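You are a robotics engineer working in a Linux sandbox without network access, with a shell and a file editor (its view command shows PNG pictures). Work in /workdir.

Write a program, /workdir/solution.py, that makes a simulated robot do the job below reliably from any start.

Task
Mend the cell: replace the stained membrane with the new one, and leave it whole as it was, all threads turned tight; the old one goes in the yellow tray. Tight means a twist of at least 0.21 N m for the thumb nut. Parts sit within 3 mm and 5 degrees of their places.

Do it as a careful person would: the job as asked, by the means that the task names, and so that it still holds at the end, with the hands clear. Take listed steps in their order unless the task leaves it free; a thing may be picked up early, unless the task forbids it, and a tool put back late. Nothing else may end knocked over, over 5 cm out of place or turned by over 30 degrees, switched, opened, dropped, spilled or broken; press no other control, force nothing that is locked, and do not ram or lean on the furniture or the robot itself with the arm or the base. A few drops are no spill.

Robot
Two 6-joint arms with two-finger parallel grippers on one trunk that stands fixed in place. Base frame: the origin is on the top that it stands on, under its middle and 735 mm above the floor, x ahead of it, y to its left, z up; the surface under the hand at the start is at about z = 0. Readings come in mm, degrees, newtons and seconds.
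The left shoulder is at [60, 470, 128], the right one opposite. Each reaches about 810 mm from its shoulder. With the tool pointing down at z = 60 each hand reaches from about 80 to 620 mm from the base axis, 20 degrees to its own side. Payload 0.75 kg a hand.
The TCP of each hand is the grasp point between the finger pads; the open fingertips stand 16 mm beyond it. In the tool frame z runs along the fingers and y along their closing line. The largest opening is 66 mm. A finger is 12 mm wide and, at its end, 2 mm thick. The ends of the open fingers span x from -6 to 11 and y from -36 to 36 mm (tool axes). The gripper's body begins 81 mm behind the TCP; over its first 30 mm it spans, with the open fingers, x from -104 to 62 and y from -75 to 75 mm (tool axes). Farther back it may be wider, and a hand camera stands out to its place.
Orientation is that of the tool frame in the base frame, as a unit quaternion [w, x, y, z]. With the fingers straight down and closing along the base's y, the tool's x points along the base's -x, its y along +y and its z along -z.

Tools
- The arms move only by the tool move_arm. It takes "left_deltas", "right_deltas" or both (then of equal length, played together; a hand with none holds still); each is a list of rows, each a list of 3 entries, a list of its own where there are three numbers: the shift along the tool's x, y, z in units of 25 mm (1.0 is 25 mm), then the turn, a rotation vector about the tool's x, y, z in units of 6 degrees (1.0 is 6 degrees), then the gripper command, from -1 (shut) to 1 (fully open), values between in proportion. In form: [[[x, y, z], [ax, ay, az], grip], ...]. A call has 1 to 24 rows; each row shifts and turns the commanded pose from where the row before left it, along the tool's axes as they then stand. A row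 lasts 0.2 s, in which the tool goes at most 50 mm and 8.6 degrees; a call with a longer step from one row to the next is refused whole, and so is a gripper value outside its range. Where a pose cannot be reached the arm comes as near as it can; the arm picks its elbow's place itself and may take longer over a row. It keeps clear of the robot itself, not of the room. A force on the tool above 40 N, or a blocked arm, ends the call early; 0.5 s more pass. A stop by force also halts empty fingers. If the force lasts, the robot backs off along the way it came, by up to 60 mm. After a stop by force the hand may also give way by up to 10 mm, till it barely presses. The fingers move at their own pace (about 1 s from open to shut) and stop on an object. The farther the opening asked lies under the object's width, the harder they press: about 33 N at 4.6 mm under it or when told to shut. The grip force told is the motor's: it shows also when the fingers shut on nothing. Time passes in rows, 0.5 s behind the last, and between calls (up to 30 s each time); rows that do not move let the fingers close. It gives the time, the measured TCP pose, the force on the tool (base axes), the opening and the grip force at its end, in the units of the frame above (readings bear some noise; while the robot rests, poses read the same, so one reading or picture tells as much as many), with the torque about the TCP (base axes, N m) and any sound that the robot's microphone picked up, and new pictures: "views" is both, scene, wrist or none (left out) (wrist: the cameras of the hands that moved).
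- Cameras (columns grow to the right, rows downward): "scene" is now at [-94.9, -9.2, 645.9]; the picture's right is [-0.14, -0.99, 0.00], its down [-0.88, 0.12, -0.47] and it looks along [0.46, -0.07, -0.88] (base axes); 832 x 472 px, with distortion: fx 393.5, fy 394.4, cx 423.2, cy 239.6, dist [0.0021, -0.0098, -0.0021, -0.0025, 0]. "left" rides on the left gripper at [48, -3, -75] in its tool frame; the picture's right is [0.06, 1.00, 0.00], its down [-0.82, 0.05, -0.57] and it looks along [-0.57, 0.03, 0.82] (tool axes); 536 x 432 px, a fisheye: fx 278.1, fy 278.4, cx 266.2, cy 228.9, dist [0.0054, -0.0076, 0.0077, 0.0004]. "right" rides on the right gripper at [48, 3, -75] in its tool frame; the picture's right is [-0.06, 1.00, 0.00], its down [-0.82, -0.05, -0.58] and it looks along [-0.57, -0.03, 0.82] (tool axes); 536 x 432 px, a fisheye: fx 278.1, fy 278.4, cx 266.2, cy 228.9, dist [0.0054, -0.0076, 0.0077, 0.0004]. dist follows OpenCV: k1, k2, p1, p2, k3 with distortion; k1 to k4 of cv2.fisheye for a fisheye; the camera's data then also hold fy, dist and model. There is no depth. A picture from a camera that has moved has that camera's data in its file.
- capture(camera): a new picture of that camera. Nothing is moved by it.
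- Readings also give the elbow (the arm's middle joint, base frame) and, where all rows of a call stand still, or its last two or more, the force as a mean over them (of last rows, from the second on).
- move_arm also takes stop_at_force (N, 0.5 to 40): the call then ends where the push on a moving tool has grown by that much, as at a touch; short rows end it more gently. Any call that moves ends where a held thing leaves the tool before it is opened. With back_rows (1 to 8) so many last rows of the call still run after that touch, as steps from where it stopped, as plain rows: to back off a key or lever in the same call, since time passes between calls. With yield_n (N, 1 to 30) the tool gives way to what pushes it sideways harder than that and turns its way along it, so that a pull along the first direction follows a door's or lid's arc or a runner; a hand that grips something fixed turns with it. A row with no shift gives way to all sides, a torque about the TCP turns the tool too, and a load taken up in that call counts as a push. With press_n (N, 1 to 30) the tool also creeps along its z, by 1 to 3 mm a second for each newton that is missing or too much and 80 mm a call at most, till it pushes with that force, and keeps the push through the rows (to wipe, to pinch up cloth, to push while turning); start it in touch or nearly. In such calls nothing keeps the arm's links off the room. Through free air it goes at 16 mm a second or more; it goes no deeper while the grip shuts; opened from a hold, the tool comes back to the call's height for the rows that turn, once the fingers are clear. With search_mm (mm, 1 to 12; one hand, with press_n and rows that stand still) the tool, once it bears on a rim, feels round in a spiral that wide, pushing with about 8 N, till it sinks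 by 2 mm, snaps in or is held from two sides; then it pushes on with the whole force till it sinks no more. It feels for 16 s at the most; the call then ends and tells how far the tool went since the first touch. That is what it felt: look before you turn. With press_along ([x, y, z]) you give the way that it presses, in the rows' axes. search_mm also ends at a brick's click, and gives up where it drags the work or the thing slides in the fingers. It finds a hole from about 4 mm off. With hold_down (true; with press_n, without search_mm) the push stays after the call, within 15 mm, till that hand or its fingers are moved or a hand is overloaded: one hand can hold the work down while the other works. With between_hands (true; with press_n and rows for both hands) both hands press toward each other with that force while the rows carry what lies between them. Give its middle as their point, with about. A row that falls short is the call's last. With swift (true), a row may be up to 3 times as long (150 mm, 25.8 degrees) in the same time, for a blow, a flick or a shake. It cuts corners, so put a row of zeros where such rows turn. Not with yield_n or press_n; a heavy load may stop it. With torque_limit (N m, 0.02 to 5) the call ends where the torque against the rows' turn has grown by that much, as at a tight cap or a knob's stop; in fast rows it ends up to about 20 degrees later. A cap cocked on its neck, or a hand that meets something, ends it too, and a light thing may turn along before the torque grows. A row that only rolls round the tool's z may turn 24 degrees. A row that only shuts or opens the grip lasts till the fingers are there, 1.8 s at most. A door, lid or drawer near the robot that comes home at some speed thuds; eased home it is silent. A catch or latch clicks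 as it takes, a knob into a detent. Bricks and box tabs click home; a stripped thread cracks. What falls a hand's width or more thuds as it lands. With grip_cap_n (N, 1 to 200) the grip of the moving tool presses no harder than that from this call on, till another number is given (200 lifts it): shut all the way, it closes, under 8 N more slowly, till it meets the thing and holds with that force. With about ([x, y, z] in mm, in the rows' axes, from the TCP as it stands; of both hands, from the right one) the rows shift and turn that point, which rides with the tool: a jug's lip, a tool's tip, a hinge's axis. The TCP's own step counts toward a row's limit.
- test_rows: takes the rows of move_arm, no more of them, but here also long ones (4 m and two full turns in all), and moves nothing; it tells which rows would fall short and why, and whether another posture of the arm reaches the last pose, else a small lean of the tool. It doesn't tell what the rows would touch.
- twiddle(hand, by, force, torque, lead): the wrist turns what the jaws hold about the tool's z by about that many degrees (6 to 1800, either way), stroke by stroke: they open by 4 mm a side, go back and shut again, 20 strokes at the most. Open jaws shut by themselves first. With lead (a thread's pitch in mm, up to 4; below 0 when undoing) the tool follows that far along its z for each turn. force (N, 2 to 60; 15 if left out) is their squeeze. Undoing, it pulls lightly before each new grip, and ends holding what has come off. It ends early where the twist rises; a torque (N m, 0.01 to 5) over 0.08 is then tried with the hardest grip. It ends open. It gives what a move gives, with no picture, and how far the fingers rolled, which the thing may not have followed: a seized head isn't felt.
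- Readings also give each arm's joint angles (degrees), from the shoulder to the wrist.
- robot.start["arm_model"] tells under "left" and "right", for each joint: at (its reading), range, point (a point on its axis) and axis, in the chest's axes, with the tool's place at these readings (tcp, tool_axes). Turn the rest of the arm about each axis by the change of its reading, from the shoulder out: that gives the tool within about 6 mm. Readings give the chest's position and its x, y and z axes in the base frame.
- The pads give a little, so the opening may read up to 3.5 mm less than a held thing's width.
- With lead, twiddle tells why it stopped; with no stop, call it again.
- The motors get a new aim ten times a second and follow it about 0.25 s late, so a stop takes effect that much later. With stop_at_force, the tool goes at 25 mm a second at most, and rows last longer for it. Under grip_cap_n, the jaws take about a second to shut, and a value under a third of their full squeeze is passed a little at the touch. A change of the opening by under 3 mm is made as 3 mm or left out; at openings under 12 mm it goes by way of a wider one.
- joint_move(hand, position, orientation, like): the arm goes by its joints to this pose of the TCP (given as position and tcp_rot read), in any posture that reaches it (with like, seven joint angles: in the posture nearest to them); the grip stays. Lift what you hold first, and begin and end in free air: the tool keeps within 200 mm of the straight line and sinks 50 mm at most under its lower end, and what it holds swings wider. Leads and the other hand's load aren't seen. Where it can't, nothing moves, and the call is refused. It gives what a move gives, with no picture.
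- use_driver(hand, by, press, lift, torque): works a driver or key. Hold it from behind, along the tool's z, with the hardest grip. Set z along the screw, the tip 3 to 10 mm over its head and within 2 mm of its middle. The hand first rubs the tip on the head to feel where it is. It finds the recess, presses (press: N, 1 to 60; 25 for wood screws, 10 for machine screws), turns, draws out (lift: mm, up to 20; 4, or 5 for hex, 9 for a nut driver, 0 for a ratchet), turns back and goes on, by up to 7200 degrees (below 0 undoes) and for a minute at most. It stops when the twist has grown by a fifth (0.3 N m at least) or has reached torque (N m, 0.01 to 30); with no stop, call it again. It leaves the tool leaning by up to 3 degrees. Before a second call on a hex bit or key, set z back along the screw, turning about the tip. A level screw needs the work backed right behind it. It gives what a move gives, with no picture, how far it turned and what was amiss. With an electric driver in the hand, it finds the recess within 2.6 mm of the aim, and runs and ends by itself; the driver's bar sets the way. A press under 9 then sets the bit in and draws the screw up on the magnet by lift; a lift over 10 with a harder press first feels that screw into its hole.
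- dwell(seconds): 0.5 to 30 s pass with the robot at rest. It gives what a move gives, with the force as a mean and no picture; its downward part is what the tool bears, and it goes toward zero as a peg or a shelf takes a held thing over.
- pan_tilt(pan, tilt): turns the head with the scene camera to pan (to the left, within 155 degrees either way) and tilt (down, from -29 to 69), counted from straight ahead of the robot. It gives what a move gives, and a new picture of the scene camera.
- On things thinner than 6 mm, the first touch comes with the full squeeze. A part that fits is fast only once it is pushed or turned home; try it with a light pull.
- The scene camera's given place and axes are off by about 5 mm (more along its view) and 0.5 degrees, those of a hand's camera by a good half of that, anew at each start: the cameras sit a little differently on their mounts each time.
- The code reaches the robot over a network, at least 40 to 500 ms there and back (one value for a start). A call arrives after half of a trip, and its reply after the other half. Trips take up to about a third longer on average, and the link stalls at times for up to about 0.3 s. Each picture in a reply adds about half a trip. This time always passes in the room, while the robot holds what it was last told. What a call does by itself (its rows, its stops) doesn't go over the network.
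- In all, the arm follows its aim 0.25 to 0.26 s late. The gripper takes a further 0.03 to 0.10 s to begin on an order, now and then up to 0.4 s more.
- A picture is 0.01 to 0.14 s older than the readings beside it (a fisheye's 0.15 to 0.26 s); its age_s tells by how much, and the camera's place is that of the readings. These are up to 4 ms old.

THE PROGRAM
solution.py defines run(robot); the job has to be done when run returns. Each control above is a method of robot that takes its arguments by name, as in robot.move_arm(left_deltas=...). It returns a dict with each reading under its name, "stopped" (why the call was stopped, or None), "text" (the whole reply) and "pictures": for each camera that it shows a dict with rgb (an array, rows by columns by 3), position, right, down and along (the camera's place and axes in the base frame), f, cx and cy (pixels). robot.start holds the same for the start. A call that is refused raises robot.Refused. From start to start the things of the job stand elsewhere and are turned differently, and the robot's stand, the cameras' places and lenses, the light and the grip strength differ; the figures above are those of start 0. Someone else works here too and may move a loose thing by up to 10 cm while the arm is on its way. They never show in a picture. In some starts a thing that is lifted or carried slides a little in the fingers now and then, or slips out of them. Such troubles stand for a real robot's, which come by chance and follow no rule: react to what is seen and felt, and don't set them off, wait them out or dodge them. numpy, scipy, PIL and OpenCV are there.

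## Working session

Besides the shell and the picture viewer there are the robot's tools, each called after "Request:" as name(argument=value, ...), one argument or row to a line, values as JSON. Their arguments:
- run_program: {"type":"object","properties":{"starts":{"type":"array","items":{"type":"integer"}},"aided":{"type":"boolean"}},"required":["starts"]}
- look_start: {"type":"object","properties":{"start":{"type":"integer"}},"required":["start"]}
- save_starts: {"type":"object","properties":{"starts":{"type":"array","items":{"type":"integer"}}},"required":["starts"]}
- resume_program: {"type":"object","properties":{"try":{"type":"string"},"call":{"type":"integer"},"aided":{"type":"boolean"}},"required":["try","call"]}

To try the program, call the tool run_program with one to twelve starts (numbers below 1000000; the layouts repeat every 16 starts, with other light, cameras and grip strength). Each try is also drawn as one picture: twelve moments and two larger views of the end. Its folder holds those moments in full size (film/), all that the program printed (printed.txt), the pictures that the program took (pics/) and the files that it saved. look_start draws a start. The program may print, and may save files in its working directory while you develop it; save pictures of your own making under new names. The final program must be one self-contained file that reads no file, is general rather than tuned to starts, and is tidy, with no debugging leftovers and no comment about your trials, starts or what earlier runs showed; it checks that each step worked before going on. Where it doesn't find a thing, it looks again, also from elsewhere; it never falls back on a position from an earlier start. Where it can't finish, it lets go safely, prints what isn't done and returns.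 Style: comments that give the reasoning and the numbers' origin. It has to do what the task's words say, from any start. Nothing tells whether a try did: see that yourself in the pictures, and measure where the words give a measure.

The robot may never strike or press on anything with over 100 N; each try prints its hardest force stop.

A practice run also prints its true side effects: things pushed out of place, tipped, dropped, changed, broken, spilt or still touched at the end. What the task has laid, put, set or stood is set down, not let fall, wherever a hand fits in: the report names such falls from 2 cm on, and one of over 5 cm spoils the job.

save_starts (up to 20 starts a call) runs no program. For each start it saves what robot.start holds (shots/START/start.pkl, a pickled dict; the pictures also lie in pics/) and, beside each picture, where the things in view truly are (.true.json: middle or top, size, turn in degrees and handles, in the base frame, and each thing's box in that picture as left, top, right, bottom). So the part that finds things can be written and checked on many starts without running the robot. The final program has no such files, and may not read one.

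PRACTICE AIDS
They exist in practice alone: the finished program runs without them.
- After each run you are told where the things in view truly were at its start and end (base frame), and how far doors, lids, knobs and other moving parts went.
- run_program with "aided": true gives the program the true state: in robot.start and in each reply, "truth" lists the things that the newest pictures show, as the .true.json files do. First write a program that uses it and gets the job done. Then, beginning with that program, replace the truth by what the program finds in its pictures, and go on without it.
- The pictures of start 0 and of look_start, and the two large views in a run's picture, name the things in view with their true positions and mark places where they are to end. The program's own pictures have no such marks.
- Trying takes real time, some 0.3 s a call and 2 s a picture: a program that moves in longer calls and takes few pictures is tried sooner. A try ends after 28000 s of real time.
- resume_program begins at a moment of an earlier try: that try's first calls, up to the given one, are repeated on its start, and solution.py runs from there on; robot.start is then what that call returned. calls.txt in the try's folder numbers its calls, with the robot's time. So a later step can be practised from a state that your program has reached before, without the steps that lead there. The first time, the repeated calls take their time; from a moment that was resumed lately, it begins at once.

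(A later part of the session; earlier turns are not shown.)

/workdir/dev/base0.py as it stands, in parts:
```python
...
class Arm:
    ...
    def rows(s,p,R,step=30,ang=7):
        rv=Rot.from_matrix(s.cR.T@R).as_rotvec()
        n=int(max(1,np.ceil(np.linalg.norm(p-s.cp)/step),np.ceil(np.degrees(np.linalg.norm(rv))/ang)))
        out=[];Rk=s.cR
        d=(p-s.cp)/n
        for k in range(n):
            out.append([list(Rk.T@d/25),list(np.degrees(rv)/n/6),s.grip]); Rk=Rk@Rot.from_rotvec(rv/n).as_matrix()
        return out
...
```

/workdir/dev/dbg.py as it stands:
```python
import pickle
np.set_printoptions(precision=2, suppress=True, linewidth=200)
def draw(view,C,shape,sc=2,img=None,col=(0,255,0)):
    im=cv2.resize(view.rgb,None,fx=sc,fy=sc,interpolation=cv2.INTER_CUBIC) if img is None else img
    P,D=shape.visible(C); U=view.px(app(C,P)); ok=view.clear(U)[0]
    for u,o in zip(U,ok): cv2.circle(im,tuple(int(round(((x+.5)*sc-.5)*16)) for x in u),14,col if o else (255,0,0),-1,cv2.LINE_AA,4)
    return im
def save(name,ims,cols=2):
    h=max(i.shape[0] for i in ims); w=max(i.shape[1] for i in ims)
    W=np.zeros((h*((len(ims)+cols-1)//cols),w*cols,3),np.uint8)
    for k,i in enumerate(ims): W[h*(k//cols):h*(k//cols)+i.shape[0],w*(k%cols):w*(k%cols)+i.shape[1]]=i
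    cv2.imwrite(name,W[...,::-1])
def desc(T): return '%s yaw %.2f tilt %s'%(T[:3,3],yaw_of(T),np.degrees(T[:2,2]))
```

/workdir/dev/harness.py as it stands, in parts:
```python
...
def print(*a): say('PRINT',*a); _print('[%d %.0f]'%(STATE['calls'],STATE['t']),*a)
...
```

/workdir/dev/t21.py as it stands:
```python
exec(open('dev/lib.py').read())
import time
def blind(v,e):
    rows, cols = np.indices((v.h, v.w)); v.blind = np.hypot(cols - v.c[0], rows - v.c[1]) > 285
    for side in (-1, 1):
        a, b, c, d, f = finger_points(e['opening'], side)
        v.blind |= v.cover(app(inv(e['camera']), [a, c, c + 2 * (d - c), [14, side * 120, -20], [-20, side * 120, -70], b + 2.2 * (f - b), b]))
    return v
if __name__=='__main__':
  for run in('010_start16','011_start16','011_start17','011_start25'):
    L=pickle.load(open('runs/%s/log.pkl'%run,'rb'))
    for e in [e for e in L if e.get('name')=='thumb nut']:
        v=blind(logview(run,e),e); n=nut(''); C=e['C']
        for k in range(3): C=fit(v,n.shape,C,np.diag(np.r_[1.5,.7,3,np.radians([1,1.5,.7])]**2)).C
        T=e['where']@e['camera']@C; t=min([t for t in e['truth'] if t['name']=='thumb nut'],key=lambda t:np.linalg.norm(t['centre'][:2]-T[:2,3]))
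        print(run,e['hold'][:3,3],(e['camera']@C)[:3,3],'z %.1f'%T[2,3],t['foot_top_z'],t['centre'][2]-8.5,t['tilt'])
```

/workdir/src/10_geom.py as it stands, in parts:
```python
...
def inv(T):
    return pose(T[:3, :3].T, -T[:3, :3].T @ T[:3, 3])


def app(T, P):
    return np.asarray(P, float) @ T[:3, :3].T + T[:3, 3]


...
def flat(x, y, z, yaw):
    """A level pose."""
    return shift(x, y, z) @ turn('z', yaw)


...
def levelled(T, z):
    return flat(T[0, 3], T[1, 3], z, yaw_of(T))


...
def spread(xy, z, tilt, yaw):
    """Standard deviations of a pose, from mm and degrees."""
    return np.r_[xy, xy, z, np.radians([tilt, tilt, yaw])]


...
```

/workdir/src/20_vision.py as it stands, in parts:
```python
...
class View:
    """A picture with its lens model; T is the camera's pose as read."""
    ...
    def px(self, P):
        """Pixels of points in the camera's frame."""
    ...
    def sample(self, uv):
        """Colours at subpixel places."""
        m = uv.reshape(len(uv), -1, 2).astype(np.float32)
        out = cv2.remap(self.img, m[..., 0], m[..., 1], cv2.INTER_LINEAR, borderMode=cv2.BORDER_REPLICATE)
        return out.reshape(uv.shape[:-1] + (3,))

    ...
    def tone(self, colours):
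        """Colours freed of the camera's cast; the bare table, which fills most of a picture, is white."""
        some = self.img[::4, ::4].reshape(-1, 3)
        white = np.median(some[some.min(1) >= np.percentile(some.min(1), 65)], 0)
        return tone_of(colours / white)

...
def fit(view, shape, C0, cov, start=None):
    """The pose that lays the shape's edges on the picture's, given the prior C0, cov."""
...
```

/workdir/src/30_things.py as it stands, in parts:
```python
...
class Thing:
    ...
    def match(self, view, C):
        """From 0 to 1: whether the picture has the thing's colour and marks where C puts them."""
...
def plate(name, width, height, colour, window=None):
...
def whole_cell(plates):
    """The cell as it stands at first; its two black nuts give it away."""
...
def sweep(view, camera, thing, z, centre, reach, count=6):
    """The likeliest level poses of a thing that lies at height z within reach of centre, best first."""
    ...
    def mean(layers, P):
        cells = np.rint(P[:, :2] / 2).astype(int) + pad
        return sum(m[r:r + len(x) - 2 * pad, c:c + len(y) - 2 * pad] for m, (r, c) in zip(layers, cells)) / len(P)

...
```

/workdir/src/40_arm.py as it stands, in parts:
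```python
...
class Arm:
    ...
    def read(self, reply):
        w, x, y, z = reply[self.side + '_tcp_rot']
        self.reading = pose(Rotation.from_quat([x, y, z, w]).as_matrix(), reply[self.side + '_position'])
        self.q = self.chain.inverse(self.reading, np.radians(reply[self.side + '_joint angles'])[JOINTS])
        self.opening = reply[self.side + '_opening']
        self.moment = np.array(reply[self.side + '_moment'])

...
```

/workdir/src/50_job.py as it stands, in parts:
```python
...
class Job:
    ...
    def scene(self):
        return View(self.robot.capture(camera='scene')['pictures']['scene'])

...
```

```bash
cd /workdir; grep -n -B6 -A14 "PRINT Trouble" runs/029_start32/log.txt | sed -n 1,34p | cut -c1-220;  grep -n -B6 -A3 "held up" runs/029_start32/log.txt | cut -c1-220; grep -n -B6 -A6 "been moved" runs/029_start34/log.txt | cut -c1-220
```

```text
309-[429 933]   jaws 66 -> 66.0 0.2 at [306.5 -71.7  97.6] F [-2.  -2.1 -2.4] Mz -0.02
310-[431 936]   look thing OK q 0.77 n 90 chi 5 [ 0.5 -0.6 -0.6] [-0.1  0.5  0. ] [308.  -68.3  76.5]
311-[431 936] STEP 13 screw on the first thumb nut
312-[433 939]   spot first thumb nut 0.75 (0.18) [207.7  43.8   0.2] yaw -0.0 z 0 true [208.0, 46.0] z0.0 yaw -86.0 tilt 0
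313-[433 939]   look thing OK q 0.85 n 50 chi 0 [ 0.5 -0.  -0. ] [ 0.   0.1 -0. ] [207.7  43.3  -0. ]
314-[435 943]   look thing FAIL q 0.02 n 51 chi 13 [-2.6  9.   0.1] [-0.  -0.  -0.1] 
315:[435 943] PRINT Trouble while trying to screw on the first thumb nut: the first thumb nut has been moved.
316-[435 943] RECOVER after 
317-[436 945]   jaws 54.0 -> 54.0 0.2 at [208.   41.2  68.9] F [-0.9 -1.2  2.4] Mz -0.06
318-[439 950]   spot first thumb nut 0.50 (0.15) [261.2  68.5   0.4] yaw -0.0 z 0 true [262.0, 72.0] z0.0 yaw -87.0 tilt 0
319-[439 950]   look thing OK q 0.75 n 40 chi 0 [-0.5  0.3  0. ] [-0. -0.  0.] [261.5  69.    0. ]
320-[440 956] TEXT right hand out of reach, approached as far as the arm can: row 12 (row 12: the arm is stretched; short by 7.0 mm and 7.0 degrees)
321:[440 956] PRINT Trouble while trying to screw on the first thumb nut: the right hand does not reach that pose.
322-[440 956] RECOVER after 
323-[441 957]   jaws 26.0 -> 26.0 0.0 at [256.5  65.1 130.5] F [-3.2 -7.9 -0.2] Mz 0.07
324-[445 968]   spot first thumb nut 0.74 (0.08) [261.5  69.8  -2.1] yaw -0.0 z 0 true [262.0, 72.0] z0.0 yaw -87.0 tilt 0
325-[445 968]   look thing OK q 0.79 n 50 chi 1 [-1.   0.  -0.3] [ 0.  -0.3  0. ] [262.9  70.2  -0.2]
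326-[448 980]   settle True 2 err [ 1.1 -0.6  0.8] [-0.3 -0.4 -0. ] trim [0.8 0.2 0.4] [-0.  0.  0.]
327-[452 988]   spot first thumb nut 0.62 (0.13) [259.5  79.7  -1.3] yaw 0.0 z 0 true [259.0, 81.0] z0.0 yaw -87.0 tilt 0
328-[452 988]   look thing OK q 0.81 n 51 chi 0 [ 0.4  0.1 -0.2] [-0.  0.  0.] [259.4  80.1  -0.1]
329-[454 991]   look thing OK q 0.81 n 51 chi 1 [-1.3  1.2 -0.2] [-0.  -0.2 -0. ] [258.5  79.   -0.1]
330-[456 994]   look thing OK q 0.73 n 51 chi 1 [-0.1  0.3 -0.3] [ 0.1 -0.3 -0. ] [258.3  78.9  -0.2]
331-[459 1002]   settle True 2 err [-0.4  1.2 -0.3] [0.3 0.1 0. ] trim [ 1.8 -1.8  1.4] [-0.4 -0.2 -0. ]
332-[460 1003]   jaws 0 -> 26.8 33.4 at [259.6  77.5  22.8] F [ 1.5 -3.3  0.3] Mz -0.01
333-[462 1006]   measure first thumb nut OK q 0.73 m 0.00 [-0.3 -0.1 -0.4] [-0.1 -2.   0. ] at [261.8  76.2  38.3] true [263.0, 78.0] z38.0 yaw -88.0 tilt 1
334-[463 1006]   room between [206. -54.] 90
335-[465 1011]   measure first thumb nut OK q 0.75 m 0.00 [ 0.2 -0.  -0.1] [-0.2 -0.7 -0. ] at [203.3 -56.1  33. ] true [206.0, -54.0] z32.0 yaw -93.0 tilt 2
--
381-[523 1189]   roll -330 -> -164.1 at [308.1 -15.5 110.8] F [-0.9 -2.  -2. ] Mz -0.08 open 39.7
382-[524 1190]   jaws 0 -> 26.4 33.6 at [308.2 -16.1 110.5] F [-1.9 -3.2 -0.6] Mz -0.13
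383-[525 1192] STOPPED stopped in row 3 (right hand): the torque grew by the amount asked; the commanded pose is now the measured one
384-[525 1192]   roll 330 -> -150.1 at [308.7 -15.7 110.5] F [4.9 9.6 4.9] Mz -0.49 open 26.4
385-[526 1193]   jaws 40 -> 40.4 0.1 at [308.1 -17.2 110.8] F [-4.7 -8.6 -1.9] Mz -0.04
386-[527 1195] STEP 14 screw on the second thumb nut
381-[523 1189]   roll -330 -> -164.1 at [308.1 -15.5 110.8] F [-0.9 -2.  -2. ] Mz -0.08 open 39.7
382-[524 1190]   jaws 0 -> 26.4 33.6 at [308.2 -16.1 110.5] F [-1.9 -3.2 -0.6] Mz -0.13
383-[525 1192] STOPPED stopped in row 3 (right hand): the torque grew by the amount asked; the commanded pose is now the measured one
384-[525 1192]   roll 330 -> -150.1 at [308.7 -15.7 110.5] F [4.9 9.6 4.9] Mz -0.49 open 26.4
385-[526 1193]   jaws 40 -> 40.4 0.1 at [308.1 -17.2 110.8] F [-4.7 -8.6 -1.9] Mz -0.04
386-[527 1195] STEP 14 screw on the second thumb nut
387:[528 1200] PRINT Trouble while trying to screw on the second thumb nut: the right hand is held up on its way down.
388-[528 1200] RECOVER after 
389-[529 1202]   jaws 52.4 -> 52.4 0.1 at [ 206.9 -153.6  141.6] F [ 2.1  1.7 -0.7] Mz 0.07
390-[532 1205]   spot second thumb nut 0.70 (0.28) [ 207.1 -149.5   -0.2] yaw 0.0 z 0 true [209.0, -147.0] z0.0 yaw -81.0 tilt 0
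340-[471 1129]   jaws 40 -> 40.3 0.1 at [306.9 -10.  110.9] F [-0.1  1.9 -0.2] Mz -0.15
341-[472 1131] STEP 14 screw on the second thumb nut
342-[474 1136]   spot second thumb nut 0.67 (0.00) [ 209.5 -180.5    1.3] yaw 0.0 z 0 true [211.0, -182.0] z0.0 yaw -78.0 tilt 0
343-[474 1136]   look thing OK q 0.83 n 51 chi 0 [-0.3  0.2  0. ] [-0.  0.  0.] [ 209.6 -180.3    0. ]
344-[476 1140]   look thing OK q 0.78 n 51 chi 0 [ 0.4 -0.2  0.1] [ 0. -0.  0.] [ 209.4 -180.7    0.1]
345-[478 1142]   look thing FAIL q 0.13 n 48 chi 17 [ 5.3 -9.  -0. ] [ 0.  0. -0.] 
346:[478 1142] PRINT Trouble while trying to screw on the second thumb nut: the second thumb nut has been moved.
347-[478 1142] RECOVER after 
348-[479 1145]   jaws 52.3 -> 52.5 0.1 at [ 210.2 -183.9   51.5] F [-1.1 -0.6  2.8] Mz 0.01
349-[482 1150]   spot second thumb nut 0.73 (0.03) [201.4 -82.2  -2. ] yaw -0.0 z 0 true [204.0, -85.0] z0.0 yaw -78.0 tilt 0
350-[482 1150]   look thing OK q 0.82 n 52 chi 0 [ 1.1  0.2 -0.2] [ 0.  -0.1 -0. ] [201.6 -83.2  -0.1]
351-[484 1155]   look thing OK q 0.83 n 50 chi 0 [0.2 0.5 0. ] [-0.  -0.1  0. ] [202.1 -83.4   0. ]
352-[486 1158]   look thing OK q 0.82 n 50 chi 0 [ 0.1  0.  -0.1] [-0.  -0.1 -0. ] [202.1 -83.5  -0. ]
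```

```bash
cd /workdir; python3 -c "
from PIL import Image
a=Image.open('runs/029_start44/pics/006_scene.png' if 0 else sorted(__import__('glob').glob('runs/029_start44/pics/*scene.png'))[3]); b=Image.open(sorted(__import__('glob').glob('runs/029_start47/pics/*scene.png'))[1])
m=Image.new('RGB',(832,944)); m.paste(a,(0,0)); m.paste(b,(0,472)); m=m.resize((1248,1416),Image.BICUBIC); m.save('pics/m.png')"
```

```text
(no output)
```

View /workdir/pics/m.png

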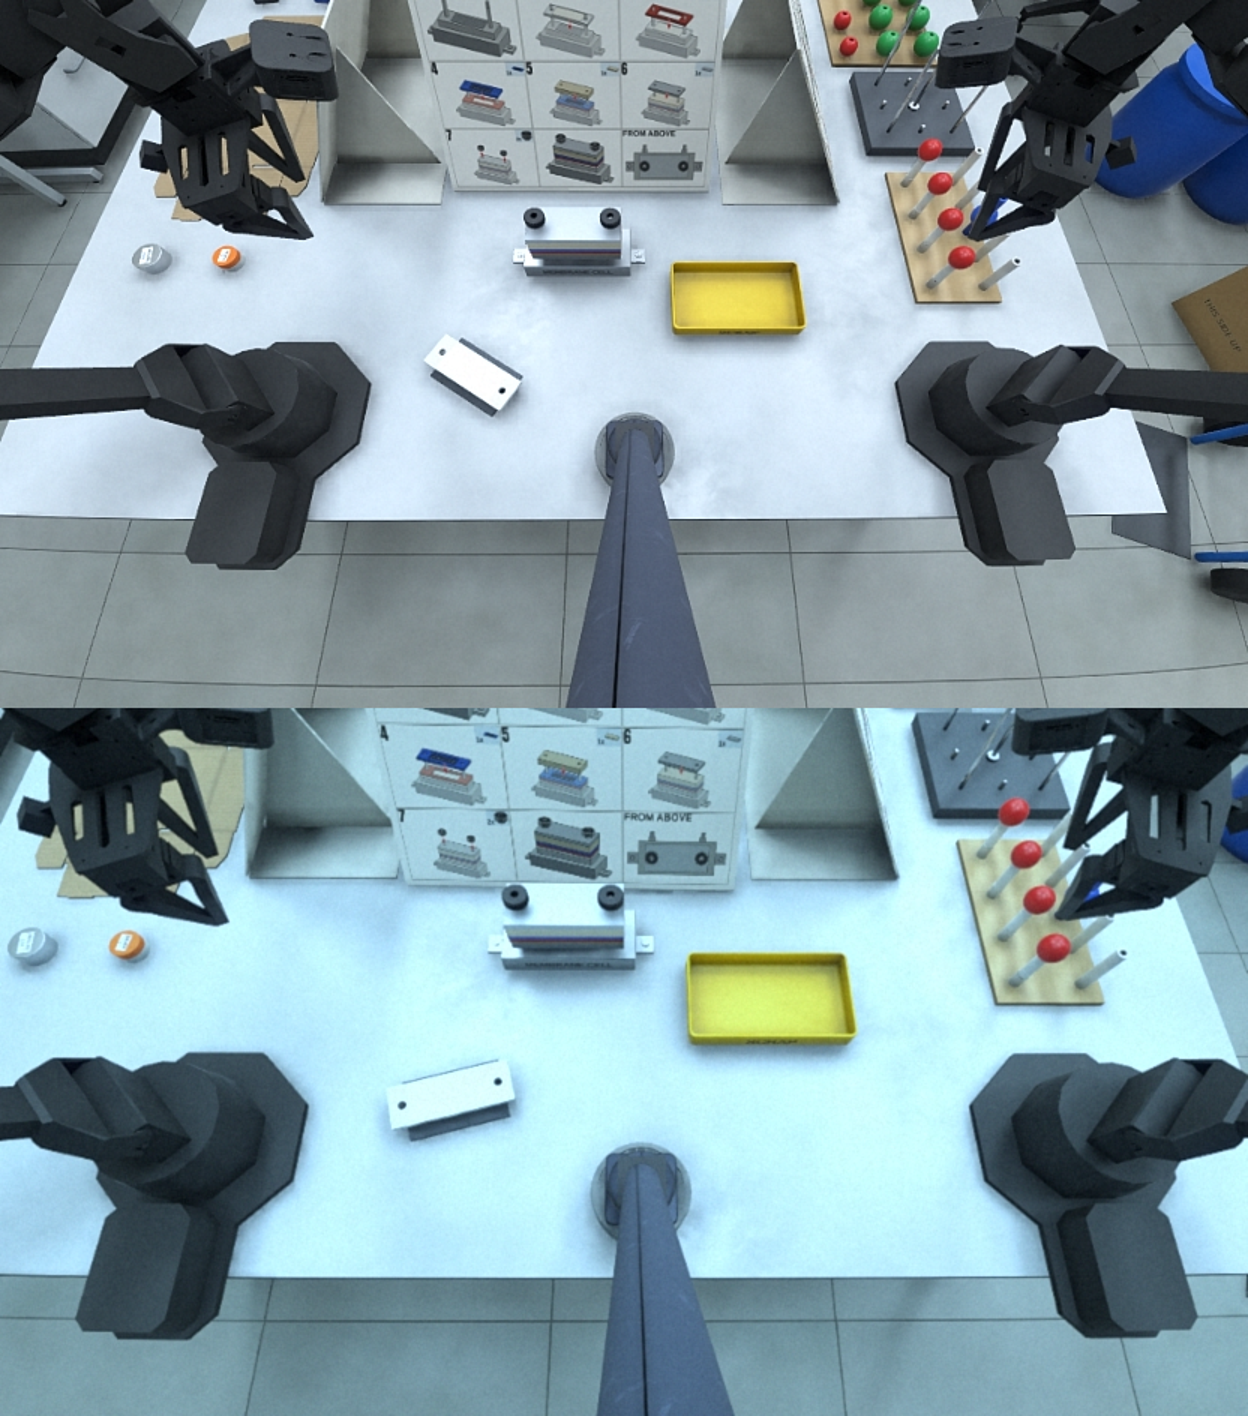

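```bash
cd /workdir; ls shots | sort -n | tr '\n' ' '; cat dev/lib.py; cat dev/ck.py | head -40; ls shots/0 shots/0/pics; python3 -c "
import json;d=json.load(open('shots/0/pics/000_scene.true.json'));print(json.dumps(d)[:900])"
```

```text
0 1 2 3 4 5 6 7 8 9 10 11 12 13 14 15 import glob
for _f in sorted(glob.glob('/workdir/src/*.py'))+['/workdir/dev/dbg.py']: exec(compile(open(_f).read(),_f,'exec'))
import json
from PIL import Image
def logview(run,e):
    for f in glob.glob('/workdir/runs/%s/pics/*_%s.json'%(run,e['side'])):
        j=json.load(open(f))
        if np.allclose(j['position'],e['pic']['position'],atol=1e-3) and abs(j['age_s']-e['pic']['age_s'])<1e-6:
            return View(dict(e['pic'],rgb=np.array(Image.open(f[:-5]+'.png').convert('RGB'))))
exec(open('dev/t21.py').read().split("if __name__")[0])
def restore(path):
    root,seen,k,calls=pickle.load(open('/workdir/runs/'+path,'rb')); objs={i:object.__new__(globals()[v[0]]) for i,v in seen.items()}
    def build(o):
        if isinstance(o,tuple) and len(o)==2 and isinstance(o[0],str) and o[0]=='REF': return objs[o[1]]
        if isinstance(o,(list,tuple)): return type(o)(build(v) for v in o)
        if isinstance(o,dict): return {n:build(v) for n,v in o.items()}
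        return o
    for i,v in seen.items(): objs[i].__dict__.update(build(v[1]))
    return build(root)
def picview(f):
    j=json.load(open(f[:-4]+'.json')); return View(dict(j,rgb=np.array(Image.open(f).convert('RGB'))))
def showtable(view,camera,t,places=()):
    img,seen=view.plan(camera,0,Table.X,Table.Y); img=img.copy()
    img[t.taken>0]=img[t.taken>0]*0.6+np.array([0,0,255])*.4
    img[t.tall>0]=img[t.tall>0]*0.5+np.array([255,0,0])*.5
    for th,T in places:
        m=np.zeros(t.taken.shape,np.uint8); t.paint(m,app(T,th.corners())); img[m>0]=img[m>0]*.4+np.array([0,255,0])*.6
    return np.ascontiguousarray(img[::-1,::-1]).astype(np.uint8)
shots/0:
pics
start.pkl

shots/0/pics:
000_left.json
000_left.png
000_left.true.json
000_right.json
000_right.png
000_right.true.json
000_scene.json
000_scene.png
000_scene.true.json
{"time_s": 0.0, "things": [{"name": "new membrane", "centre": [153.0, 152.0, 21.0], "size": [132.0, 48.0, 6.0], "yaw": -56.0, "tilt": 0, "foot_top_z": [18.0, 24.0], "box": [258, 257, 342, 328]}, {"name": "seal frame", "centre": [310.0, -65.0, 51.0], "size": [132.0, 50.0, 6.0], "yaw": -90.0, "tilt": 0, "foot_top_z": [48.0, 54.0], "box": [383, 195, 456, 205]}, {"name": "feed spacer", "centre": [310.0, -65.0, 57.0], "size": [132.0, 52.0, 7.0], "yaw": -90.0, "tilt": 0, "foot_top_z": [54.0, 61.0], "box": [383, 193, 456, 203]}, {"name": "cover block", "centre": [310.0, -65.0, 69.0], "size": [132.0, 54.0, 16.0], "yaw": -90.0, "tilt": 0, "foot_top_z": [61.0, 77.0], "box": [382, 188, 457, 202]}, {"name": "clamp plate", "centre": [310.0, -65.0, 81.0], "size": [132.0, 56.0, 8.0], "yaw": -90.0, "tilt": 0, "foot_top_z": [77.0, 85.0], "box": [379, 160, 458, 197]}, {"name": "thumb nut", "centre": [310.
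```

Request:
save_starts(
  starts=[100,101,102,103,104,105,106,107,108,109,110,111,112,113,114,115,116,117,118,119],
)

```text
shots/100: start.pkl, pics/000_scene.true.json, pics/000_right.true.json, pics/000_left.true.json
shots/101: start.pkl, pics/000_scene.true.json, pics/000_right.true.json, pics/000_left.true.json
shots/102: start.pkl, pics/000_scene.true.json, pics/000_right.true.json, pics/000_left.true.json
start 103: the simulator could not run this start; take another
shots/104: start.pkl, pics/000_scene.true.json, pics/000_right.true.json, pics/000_left.true.json
shots/105: start.pkl, pics/000_scene.true.json, pics/000_right.true.json, pics/000_left.true.json
shots/106: start.pkl, pics/000_scene.true.json, pics/000_right.true.json, pics/000_left.true.json
shots/107: start.pkl, pics/000_scene.true.json, pics/000_right.true.json, pics/000_left.true.json
shots/108: start.pkl, pics/000_scene.true.json, pics/000_right.true.json, pics/000_left.true.json
shots/109: start.pkl, pics/000_scene.true.json, pics/000_right.true.json, pics/000_left.true.json
shots/110: start.pkl, pics/000_scene.true.json, pics/000_right.true.json, pics/000_left.true.json
shots/111: start.pkl, pics/000_scene.true.json, pics/000_right.true.json, pics/000_left.true.json
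shots/112: start.pkl, pics/000_scene.true.json, pics/000_right.true.json, pics/000_left.true.json
start 113: the simulator could not run this start; take another
shots/114: start.pkl, pics/000_scene.true.json, pics/000_right.true.json, pics/000_left.true.json
shots/115: start.pkl, pics/000_scene.true.json, pics/000_right.true.json, pics/000_left.true.json
shots/116: start.pkl, pics/000_scene.true.json, pics/000_right.true.json, pics/000_left.true.json
shots/117: start.pkl, pics/000_scene.true.json, pics/000_right.true.json, pics/000_left.true.json
shots/118: start.pkl, pics/000_scene.true.json, pics/000_right.true.json, pics/000_left.true.json
shots/119: start.pkl, pics/000_scene.true.json, pics/000_right.true.json, pics/000_left.true.json
```

Request:
save_starts(
  starts=[120,121,122,123,124,125,126,127,128,129,130,131,132,133,134,135,136,137,138,139],
)

```text
shots/120: start.pkl, pics/000_scene.true.json, pics/000_right.true.json, pics/000_left.true.json
shots/121: start.pkl, pics/000_scene.true.json, pics/000_right.true.json, pics/000_left.true.json
shots/122: start.pkl, pics/000_scene.true.json, pics/000_right.true.json, pics/000_left.true.json
start 123: the simulator could not run this start; take another
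shots/124: start.pkl, pics/000_scene.true.json, pics/000_right.true.json, pics/000_left.true.json
shots/125: start.pkl, pics/000_scene.true.json, pics/000_right.true.json, pics/000_left.true.json
shots/126: start.pkl, pics/000_scene.true.json, pics/000_right.true.json, pics/000_left.true.json
shots/127: start.pkl, pics/000_scene.true.json, pics/000_right.true.json, pics/000_left.true.json
shots/128: start.pkl, pics/000_scene.true.json, pics/000_right.true.json, pics/000_left.true.json
shots/129: start.pkl, pics/000_scene.true.json, pics/000_right.true.json, pics/000_left.true.json
shots/130: start.pkl, pics/000_scene.true.json, pics/000_right.true.json, pics/000_left.true.json
shots/131: start.pkl, pics/000_scene.true.json, pics/000_right.true.json, pics/000_left.true.json
shots/132: start.pkl, pics/000_scene.true.json, pics/000_right.true.json, pics/000_left.true.json
shots/133: start.pkl, pics/000_scene.true.json, pics/000_right.true.json, pics/000_left.true.json
shots/134: start.pkl, pics/000_scene.true.json, pics/000_right.true.json, pics/000_left.true.json
shots/135: start.pkl, pics/000_scene.true.json, pics/000_right.true.json, pics/000_left.true.json
shots/136: start.pkl, pics/000_scene.true.json, pics/000_right.true.json, pics/000_left.true.json
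shots/137: start.pkl, pics/000_scene.true.json, pics/000_right.true.json, pics/000_left.true.json
shots/138: start.pkl, pics/000_scene.true.json, pics/000_right.true.json, pics/000_left.true.json
shots/139: start.pkl, pics/000_scene.true.json, pics/000_right.true.json, pics/000_left.true.json
```

Request:
save_starts(
  starts=[140,141,142,143,144,145,146,147,148,149,150,151,152,153,154,155,156,157,158,159],
)

```text
shots/140: start.pkl, pics/000_scene.true.json, pics/000_right.true.json, pics/000_left.true.json
shots/141: start.pkl, pics/000_scene.true.json, pics/000_right.true.json, pics/000_left.true.json
shots/142: start.pkl, pics/000_scene.true.json, pics/000_right.true.json, pics/000_left.true.json
shots/143: start.pkl, pics/000_scene.true.json, pics/000_right.true.json, pics/000_left.true.json
shots/144: start.pkl, pics/000_scene.true.json, pics/000_right.true.json, pics/000_left.true.json
shots/145: start.pkl, pics/000_scene.true.json, pics/000_right.true.json, pics/000_left.true.json
shots/146: start.pkl, pics/000_scene.true.json, pics/000_right.true.json, pics/000_left.true.json
start 147: the simulator could not run this start; take another
shots/148: start.pkl, pics/000_scene.true.json, pics/000_right.true.json, pics/000_left.true.json
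shots/149: start.pkl, pics/000_scene.true.json, pics/000_right.true.json, pics/000_left.true.json
shots/150: start.pkl, pics/000_scene.true.json, pics/000_right.true.json, pics/000_left.true.json
start 151: the simulator could not run this start; take another
shots/152: start.pkl, pics/000_scene.true.json, pics/000_right.true.json, pics/000_left.true.json
shots/153: start.pkl, pics/000_scene.true.json, pics/000_right.true.json, pics/000_left.true.json
shots/154: start.pkl, pics/000_scene.true.json, pics/000_right.true.json, pics/000_left.true.json
shots/155: start.pkl, pics/000_scene.true.json, pics/000_right.true.json, pics/000_left.true.json
shots/156: start.pkl, pics/000_scene.true.json, pics/000_right.true.json, pics/000_left.true.json
shots/157: start.pkl, pics/000_scene.true.json, pics/000_right.true.json, pics/000_left.true.json
shots/158: start.pkl, pics/000_scene.true.json, pics/000_right.true.json, pics/000_left.true.json
shots/159: start.pkl, pics/000_scene.true.json, pics/000_right.true.json, pics/000_left.true.json
```

Request:
save_starts(
  starts=[160,161,162,163,164,165,166,167,168,169,170,171,172,173,174,175,176,177,178,179],
)

```text
shots/160: start.pkl, pics/000_scene.true.json, pics/000_right.true.json, pics/000_left.true.json
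shots/161: start.pkl, pics/000_scene.true.json, pics/000_right.true.json, pics/000_left.true.json
shots/162: start.pkl, pics/000_scene.true.json, pics/000_right.true.json, pics/000_left.true.json
shots/163: start.pkl, pics/000_scene.true.json, pics/000_right.true.json, pics/000_left.true.json
shots/164: start.pkl, pics/000_scene.true.json, pics/000_right.true.json, pics/000_left.true.json
start 165: the simulator could not run this start; take another
shots/166: start.pkl, pics/000_scene.true.json, pics/000_right.true.json, pics/000_left.true.json
start 167: the simulator could not run this start; take another
shots/168: start.pkl, pics/000_scene.true.json, pics/000_right.true.json, pics/000_left.true.json
shots/169: start.pkl, pics/000_scene.true.json, pics/000_right.true.json, pics/000_left.true.json
shots/170: start.pkl, pics/000_scene.true.json, pics/000_right.true.json, pics/000_left.true.json
shots/171: start.pkl, pics/000_scene.true.json, pics/000_right.true.json, pics/000_left.true.json
shots/172: start.pkl, pics/000_scene.true.json, pics/000_right.true.json, pics/000_left.true.json
shots/173: start.pkl, pics/000_scene.true.json, pics/000_right.true.json, pics/000_left.true.json
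shots/174: start.pkl, pics/000_scene.true.json, pics/000_right.true.json, pics/000_left.true.json
shots/175: start.pkl, pics/000_scene.true.json, pics/000_right.true.json, pics/000_left.true.json
shots/176: start.pkl, pics/000_scene.true.json, pics/000_right.true.json, pics/000_left.true.json
shots/177: start.pkl, pics/000_scene.true.json, pics/000_right.true.json, pics/000_left.true.json
shots/178: start.pkl, pics/000_scene.true.json, pics/000_right.true.json, pics/000_left.true.json
shots/179: start.pkl, pics/000_scene.true.json, pics/000_right.true.json, pics/000_left.true.json
```

Request:
save_starts(
  starts=[180,181,182,183,184,185,186,187,188,189,190,191,192,193,194,195,196,197,44,47],
)

```text
shots/180: start.pkl, pics/000_scene.true.json, pics/000_right.true.json, pics/000_left.true.json
shots/181: start.pkl, pics/000_scene.true.json, pics/000_right.true.json, pics/000_left.true.json
shots/182: start.pkl, pics/000_scene.true.json, pics/000_right.true.json, pics/000_left.true.json
shots/183: start.pkl, pics/000_scene.true.json, pics/000_right.true.json, pics/000_left.true.json
shots/184: start.pkl, pics/000_scene.true.json, pics/000_right.true.json, pics/000_left.true.json
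shots/185: start.pkl, pics/000_scene.true.json, pics/000_right.true.json, pics/000_left.true.json
shots/186: start.pkl, pics/000_scene.true.json, pics/000_right.true.json, pics/000_left.true.json
shots/187: start.pkl, pics/000_scene.true.json, pics/000_right.true.json, pics/000_left.true.json
shots/188: start.pkl, pics/000_scene.true.json, pics/000_right.true.json, pics/000_left.true.json
shots/189: start.pkl, pics/000_scene.true.json, pics/000_right.true.json, pics/000_left.true.json
shots/190: start.pkl, pics/000_scene.true.json, pics/000_right.true.json, pics/000_left.true.json
shots/191: start.pkl, pics/000_scene.true.json, pics/000_right.true.json, pics/000_left.true.json
shots/192: start.pkl, pics/000_scene.true.json, pics/000_right.true.json, pics/000_left.true.json
shots/193: start.pkl, pics/000_scene.true.json, pics/000_right.true.json, pics/000_left.true.json
shots/194: start.pkl, pics/000_scene.true.json, pics/000_right.true.json, pics/000_left.true.json
shots/195: start.pkl, pics/000_scene.true.json, pics/000_right.true.json, pics/000_left.true.json
shots/196: start.pkl, pics/000_scene.true.json, pics/000_right.true.json, pics/000_left.true.json
shots/197: start.pkl, pics/000_scene.true.json, pics/000_right.true.json, pics/000_left.true.json
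shots/44: start.pkl, pics/000_scene.true.json, pics/000_right.true.json, pics/000_left.true.json
shots/47: start.pkl, pics/000_scene.true.json, pics/000_right.true.json, pics/000_left.true.json
```

```bash
cd /workdir; cat > dev/s1.py <<'EOF'
exec(open('dev/lib.py').read())
import os,sys
def load(s,cam='scene'):
    f='shots/%d/pics/000_%s'%(s,cam); j=json.load(open(f+'.json')); v=View(dict(j,rgb=np.array(Image.open(f+'.png').convert('RGB'))))
    return v,json.load(open(f+'.true.json'))['things']
STARTS=sorted(int(d) for d in os.listdir('shots') if os.path.exists('shots/%s/pics/000_scene.png'%d))
def tp(t): return flat(*t['centre'][:2],t['foot_top_z'][0],t['yaw'])
def things():
    old=plate('stained membrane', 48, 6, (0.93, 0.83, 0.63), (88, 40)); j=object.__new__(Job)
    class R: start=pickle.load(open('shots/0/start.pkl','rb'))
    return Job(R)
def white_of(v):
    some=v.img[::4,::4].reshape(-1,3); return np.median(some[some.min(1)>=np.percentile(some.min(1),65)],0)
if __name__=='__main__':
    job=things(); cell=whole_cell(job.stack); rows=[]
    for s in STARTS:
        v,tr=load(s); tr={t['name']:t for t in tr}; out='%3d W %s'%(s,white_of(v).round())
        for th,name,z in ((cell,'stained membrane',0),(job.tray,'tray',0),(job.new,'new membrane',18)):
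            if name not in tr: out+=' | -'; continue
            T=levelled(tp(tr[name]),z); f=fit(v,th.shape,inv(v.T)@T,np.diag(spread(6,2,.5,1)**2))
            uv=v.px(app(f.C,th.paint)); c=np.median(v.sample(uv),0)
            out+=' | q %.2f m %.2f rgb %s t %s'%(f.quality,th.match(v,f.C),c.round().astype(int),(v.tone(c)-th.tone).round(2))
            rows.append((s,th.name,f.quality,th.match(v,f.C),c,white_of(v)))
        if any(r[3]<.55 and r[2]>.55 for r in rows[-3:]): print(out)
    pickle.dump(rows,open('dev/s1.pkl','wb'))
    W=np.array([r[5] for r in rows]); print(W.min(0),W.max(0))
EOF
python3 dev/s1.py
```

```text
 44 W [205. 224. 239.] | q 0.83 m 0.71 rgb [78 87 97] t [-0.02  0.03  0.07] | q 0.91 m 0.75 rgb [154 139  59] t [-0.01  0.2  -0.02] | q 0.90 m 0.48 rgb [240 254 254] t [ 0.03 -0.06  0.01]
 47 W [191. 244. 254.] | q 0.80 m 0.47 rgb [ 77 103 120] t [-0.03  0.09  0.08] | q 0.87 m 0.62 rgb [147 157  70] t [-0.02  0.24 -0.01] | q 0.74 m 0.34 rgb [219 254 254] t [ 0.08 -0.04 -0.  ]
107 W [242. 210. 195.] | q 0.79 m 0.74 rgb [94 80 74] t [ 0.01 -0.    0.06] | q 0.93 m 0.70 rgb [178 127  46] t [-0.01  0.18 -0.02] | q 0.86 m 0.35 rgb [255 243 224] t [-0.09 -0.01  0.02]
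156 W [243. 227. 222.] | q 0.83 m 0.68 rgb [104  97  97] t [-0.    0.02  0.08] | q 0.94 m 0.67 rgb [203 157  63] t [-0.01  0.2   0.  ] | q 0.89 m 0.55 rgb [255 254 247] t [-0.06 -0.01  0.01]
177 W [218. 231. 241.] | q 0.82 m 0.69 rgb [ 88  95 103] t [-0.02  0.03  0.08] | q 0.93 m 0.77 rgb [158 140  61] t [-0.02  0.23 -0.02] | q 0.84 m 0.50 rgb [255 255 255] t [ 0.05 -0.04  0.01]
[146.64 148.18 147.73] [243.35 250.93 254.55]
```

```bash
cd /workdir; cat > dev/s2.py <<'EOF'
exec(open('dev/s1.py').read().split("if __name__")[0])
for cam in('scene','left','right'):
    R=[]
    for s in STARTS:
        v,tr=load(s,cam); w=white_of(v); R.append((s,*w,(v.img.max(2)>248).mean()))
    R=np.array(R); print(cam,'max ch pct',np.percentile(R[:,1:4].max(1),[0,10,50,80,90,95,100]).round(),'cast',np.percentile(np.log(R[:,3]/R[:,1]),[0,5,50,95,100]))
    for r in R[np.argsort(-R[:,4])[:5]]: print('   ',r)
EOF
python3 dev/s2.py
cat > dev/s3.py <<'EOF'
exec(open('dev/s1.py').read().split("if __name__")[0])
for run in sorted(glob.glob('runs/01[35]_*')+glob.glob('runs/029_*')):
    out=run[5:]
    for cam in('left','right'):
        fs=sorted(glob.glob(run+'/pics/*_%s.png'%cam))[1::4]; W=[]
        for f in fs:
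            j=json.load(open(f[:-4]+'.json')); v=View(dict(j,rgb=np.array(Image.open(f).convert('RGB')))); W.append(white_of(v))
        if W: W=np.array(W); out+=' %s %s max %d'%(cam[0],np.median(W,0).round().astype(int),W.max())
    if 'max 25' in out or 'max 24' in out: print(out)
EOF
python3 dev/s3.py
```

```text
scene max ch pct [148. 200. 222. 234. 240. 242. 255.] cast [-0.21 -0.07  0.01  0.1   0.28]
    [ 47.   191.44 244.32 254.37   0.35]
    [193.   242.82 250.93 254.55   0.29]
    [136.   230.88 242.11 253.27   0.25]
    [161.   236.06 242.61 249.73   0.2 ]
    [156.   243.35 227.19 222.07   0.13]
left max ch pct [149. 188. 215. 230. 238. 252. 255.] cast [-0.13 -0.08  0.01  0.11  0.14]
    [146.   246.43 254.27 254.58   0.31]
    [  9.   253.77 253.99 254.02   0.31]
    [142.   253.82 253.   245.96   0.3 ]
    [190.   237.2  250.53 254.49   0.28]
    [191.   237.29 249.02 253.8    0.26]
right max ch pct [138. 182. 207. 225. 235. 246. 254.] cast [-0.17 -0.1  -0.01  0.08  0.15]
    [178.   250.82 254.34 254.39   0.29]
    [115.   254.3  254.37 253.87   0.26]
    [154.   250.99 231.76 211.99   0.22]
    [137.   247.95 243.67 231.35   0.21]
    [172.   245.17 236.84 226.17   0.2 ]
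013_start10 l [218 210 201] max 227 r [227 217 203] max 249
013_start2 l [222 216 215] max 247 r [203 195 190] max 218
013_start3 l [215 211 206] max 243
013_start9 l [229 234 233] max 254 r [222 219 213] max 230
015_start10 l [220 212 203] max 225 r [229 219 204] max 254
015_start12 l [233 236 236] max 253 r [199 207 215] max 233
015_start14 l [220 225 232] max 253 r [208 214 226] max 241
015_start3 l [213 210 203] max 254 r [203 210 209] max 210
015_start8 l [212 199 190] max 241 r [215 209 206] max 231
029_start33 l [200 203 209] max 246 r [192 196 201] max 216
029_start34 r [228 223 217] max 254
029_start39 l [218 223 223] max 247 r [193 196 199] max 212
029_start40 l [211 213 215] max 246 r [201 203 205] max 224
```

```bash
cd /workdir; grep -n "tone\|likeness" src/*.py; cat > dev/s4.py <<'EOF'
exec(open('dev/s1.py').read().split("if __name__")[0])
def white2(v,frac):
    some=v.img[::4,::4].reshape(-1,3); o=np.argsort(some.min(1)*(some.max(1)<248)); return np.median(some[o[-int(len(o)*frac):]],0)
for s,cam in((47,'scene'),(193,'scene'),(136,'scene'),(161,'scene'),(44,'scene'),(0,'scene'),(146,'left'),(9,'left'),(142,'left'),(190,'left'),(178,'right'),(115,'right'),(154,'right'),(0,'left')):
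    v,tr=load(s,cam); p=v.img[::2,::2].reshape(-1,3); d=p[(p.mean(1)>35)&(p.mean(1)<70)]; dark=np.median(d/d[:,1:2],0)
    f=lambda w:'%s %s'%(w.round().astype(int),np.log(w/w[1])[[0,2]])
    print(s,cam,f(white_of(v)),'|',f(white2(v,.35)),'|',f(white2(v,.2)),'|',f(white2(v,.1)),'| dark',np.log(dark)[[0,2]])
EOF
python3 dev/s4.py
```

```text
src/20_vision.py:64:    def tone(self, colours):
src/20_vision.py:68:        return tone_of(colours / white)
src/20_vision.py:80:def tone_of(rgb):
src/30_things.py:23:        self.tone = tone_of(colour)
src/30_things.py:32:    def likeness(self, tones):
src/30_things.py:34:        sigma = 0.06 + 0.25 * np.linalg.norm(self.tone)
src/30_things.py:35:        return np.exp(-0.5 * ((tones - self.tone) ** 2).sum(-1) / sigma ** 2)
src/30_things.py:49:        return self.likeness(view.tone(view.sample(uv)))[ok].mean() * np.sqrt(min(evidence))
src/30_things.py:167:    colour = np.where(seen, thing.likeness(view.tone(img)), 0.4).astype(np.float32)
src/35_table.py:19:        busy = ~seen | (edge_maps(img, 0).max(0) > 0.7) | (np.linalg.norm(view.tone(img), axis=-1) > 0.15)
src/50_job.py:116:                 if t is not thing and t.T is not None and thing.likeness(t.tone) > 0.1]
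src/50_job.py:133:        self.dark = cv2.dilate(np.uint8(self.nuts[0].likeness(view.tone(view.img)) > 0.3), np.ones((7, 7))) > 0
47 scene [191 244 254] [-0.24  0.04] | [137 172 171] [-0.23 -0.01] | [158 191 204] [-0.19  0.06] | [167 206 221] [-0.21  0.07] | dark [-0.32  0.14]
193 scene [243 251 255] [-0.03  0.01] | [183 184 170] [-0.   -0.08] | [198 202 202] [-0.02  0.  ] | [217 223 230] [-0.03  0.03] | dark [-0.03  0.04]
136 scene [231 242 253] [-0.05  0.05] | [181 183 182] [-0.01 -0.01] | [199 207 211] [-0.04  0.02] | [217 228 240] [-0.05  0.05] | dark [-0.07  0.07]
161 scene [236 243 250] [-0.03  0.03] | [203 202 199] [ 0.01 -0.01] | [221 226 232] [-0.02  0.02] | [229 235 242] [-0.03  0.03] | dark [-0.03  0.02]
44 scene [205 224 239] [-0.09  0.07] | [189 204 219] [-0.08  0.07] | [204 223 239] [-0.09  0.07] | [209 228 244] [-0.09  0.07] | dark [-0.1   0.08]
0 scene [231 231 232] [0. 0.] | [229 229 230] [0. 0.] | [235 235 235] [0. 0.] | [239 239 240] [0. 0.] | dark [ 0.01 -0.02]
146 left [246 254 255] [-0.03  0.  ] | [192 182 159] [ 0.05 -0.14] | [212 194 180] [ 0.09 -0.08] | [218 226 228] [-0.03  0.01] | dark [-0.05  0.01]
9 left [254 254 254] [-0.  0.] | [213 209 201] [ 0.02 -0.04] | [231 231 222] [-0.   -0.04] | [240 240 231] [-0.   -0.04] | dark [ 0.   -0.05]
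142 left [254 253 246] [ 0.   -0.03] | [221 216 202] [ 0.02 -0.07] | [236 232 217] [ 0.02 -0.07] | [242 239 228] [ 0.01 -0.05] | dark [ 0.03 -0.1 ]
190 left [237 251 254] [-0.05  0.02] | [208 216 217] [-0.04  0.  ] | [218 229 230] [-0.05  0.  ] | [224 235 233] [-0.05 -0.01] | dark [-0.06  0.01]
178 right [251 254 254] [-0.01  0.  ] | [205 206 200] [-0.   -0.03] | [219 225 223] [-0.03 -0.01] | [227 233 234] [-0.03  0.  ] | dark [-0.04 -0.01]
115 right [254 254 254] [-0. -0.] | [198 192 169] [ 0.03 -0.13] | [206 205 192] [ 0.   -0.06] | [227 228 221] [-0.   -0.03] | dark [ 0.01 -0.07]
154 right [251 232 212] [ 0.08 -0.09] | [219 199 178] [ 0.1  -0.11] | [232 211 190] [ 0.1 -0.1] | [239 219 200] [ 0.08 -0.09] | dark [ 0.13 -0.15]
0 left [215 212 214] [0.01 0.01] | [213 211 212] [0.01 0.01] | [220 217 219] [0.01 0.01] | [229 226 228] [0.01 0.01] | dark [ 0.03 -0.03]
```

```bash
cd /workdir; cat > dev/s5.py <<'EOF'
exec(open('dev/s1.py').read().split("if __name__")[0])
def picview(f):
    j=json.load(open(f[:-4]+'.json')); return View(dict(j,rgb=np.array(Image.open(f).convert('RGB'))))
job=things(); cell=whole_cell(job.stack)
for run,T in(('029_start44',flat(113,222,18,-122)),('029_start47',flat(109,206,18,-75))):
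  for f in sorted(glob.glob('runs/%s/pics/*scene.png'%run))[1:6]:
    v=picview(f); th=job.new; ft=fit(v,th.shape,inv(v.T)@T,np.diag(spread(6,2,.5,1)**2)); c=np.median(v.sample(v.px(app(ft.C,th.paint))),0)
    print(f,white_of(v).round(),c,'q %.2f m %.2f'%(ft.quality,th.match(v,ft.C)),desc(v.T@ft.C),[T[:2,3].round().tolist() for T in sweep(v,v.T,th,18,(200,0),420,8)])
EOF
python3 dev/s5.py
```

```text
runs/029_start44/pics/004_scene.png [206. 224. 240.] [250.3  254.35 254.51] q 0.90 m 0.29 [118.55 224.64  18.84] yaw -122.32 tilt [-0.1  -0.07] [[566.0, -346.0], [578.0, -346.0], [554.0, -346.0], [590.0, -346.0], [542.0, -346.0], [530.0, -346.0], [602.0, -346.0], [518.0, -346.0]]
runs/029_start44/pics/005_scene.png [206. 225. 240.] [250.38 254.54 254.59] q 0.89 m 0.29 [118.51 224.64  18.87] yaw -122.31 tilt [-0.11 -0.08] [[566.0, -346.0], [578.0, -346.0], [554.0, -346.0], [590.0, -346.0], [542.0, -346.0], [530.0, -346.0], [602.0, -346.0], [518.0, -346.0]]
runs/029_start44/pics/006_scene.png [206. 224. 240.] [250.3  254.41 254.59] q 0.89 m 0.29 [118.49 224.61  18.91] yaw -122.30 tilt [-0.12 -0.08] [[564.0, -346.0], [576.0, -346.0], [552.0, -346.0], [588.0, -346.0], [540.0, -346.0], [528.0, -346.0], [600.0, -346.0], [516.0, -346.0]]
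runs/029_start44/pics/007_scene.png [205. 223. 238.] [248.19 254.64 254.62] q 0.91 m 0.36 [118.34 225.93  18.52] yaw -122.40 tilt [-0.08  0.01] [[570.0, -348.0], [582.0, -348.0], [558.0, -348.0], [594.0, -348.0], [546.0, -348.0], [606.0, -348.0], [618.0, -350.0], [534.0, -348.0]]
runs/029_start44/pics/008_scene.png [207. 226. 241.] [254.08 254.78 254.63] q 0.87 m 0.24 [118.44 223.37  18.78] yaw -122.35 tilt [-0.08 -0.04] [[-52.0, -74.0], [-54.0, 332.0], [580.0, -346.0], [568.0, -346.0], [592.0, -346.0], [556.0, -346.0], [356.0, -2.0], [-50.0, -332.0]]
runs/029_start47/pics/004_scene.png [193. 246. 254.] [219.96 254.33 254.47] q 0.72 m 0.28 [108.93 198.99  14.33] yaw -75.10 tilt [0.08 0.22] [[552.0, -348.0], [564.0, -348.0], [540.0, -348.0], [576.0, -348.0], [528.0, -348.0], [516.0, -348.0], [588.0, -348.0], [608.0, -348.0]]
runs/029_start47/pics/005_scene.png [193. 246. 254.] [219.79 254.23 254.28] q 0.71 m 0.28 [111.55 200.11  14.51] yaw -74.97 tilt [0.15 0.19] [[562.0, -350.0], [574.0, -350.0], [550.0, -350.0], [586.0, -350.0], [538.0, -350.0], [598.0, -350.0], [526.0, -350.0], [610.0, -350.0]]
runs/029_start47/pics/006_scene.png [193. 247. 254.] [220.86 254.57 254.68] q 0.70 m 0.25 [106.05 199.22  14.24] yaw -75.14 tilt [0.04 0.22] [[540.0, -348.0], [524.0, -348.0], [552.0, -346.0], [512.0, -348.0], [500.0, -348.0], [488.0, -348.0], [110.0, 194.0], [476.0, -346.0]]
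runs/029_start47/pics/007_scene.png [193. 246. 254.] [219.89 254.38 254.41] q 0.72 m 0.28 [108.85 198.77  14.58] yaw -75.05 tilt [0.09 0.17] [[556.0, -348.0], [544.0, -348.0], [568.0, -348.0], [532.0, -348.0], [580.0, -348.0], [520.0, -348.0], [592.0, -348.0], [508.0, -348.0]]
runs/029_start47/pics/010_scene.png [193. 246. 254.] [219.7  254.5  254.37] q 0.71 m 0.27 [108.91 198.8   14.51] yaw -75.11 tilt [0.09 0.2 ] [[550.0, -348.0], [562.0, -348.0], [538.0, -348.0], [574.0, -348.0], [526.0, -348.0], [586.0, -348.0], [514.0, -348.0], [608.0, -348.0]]
```

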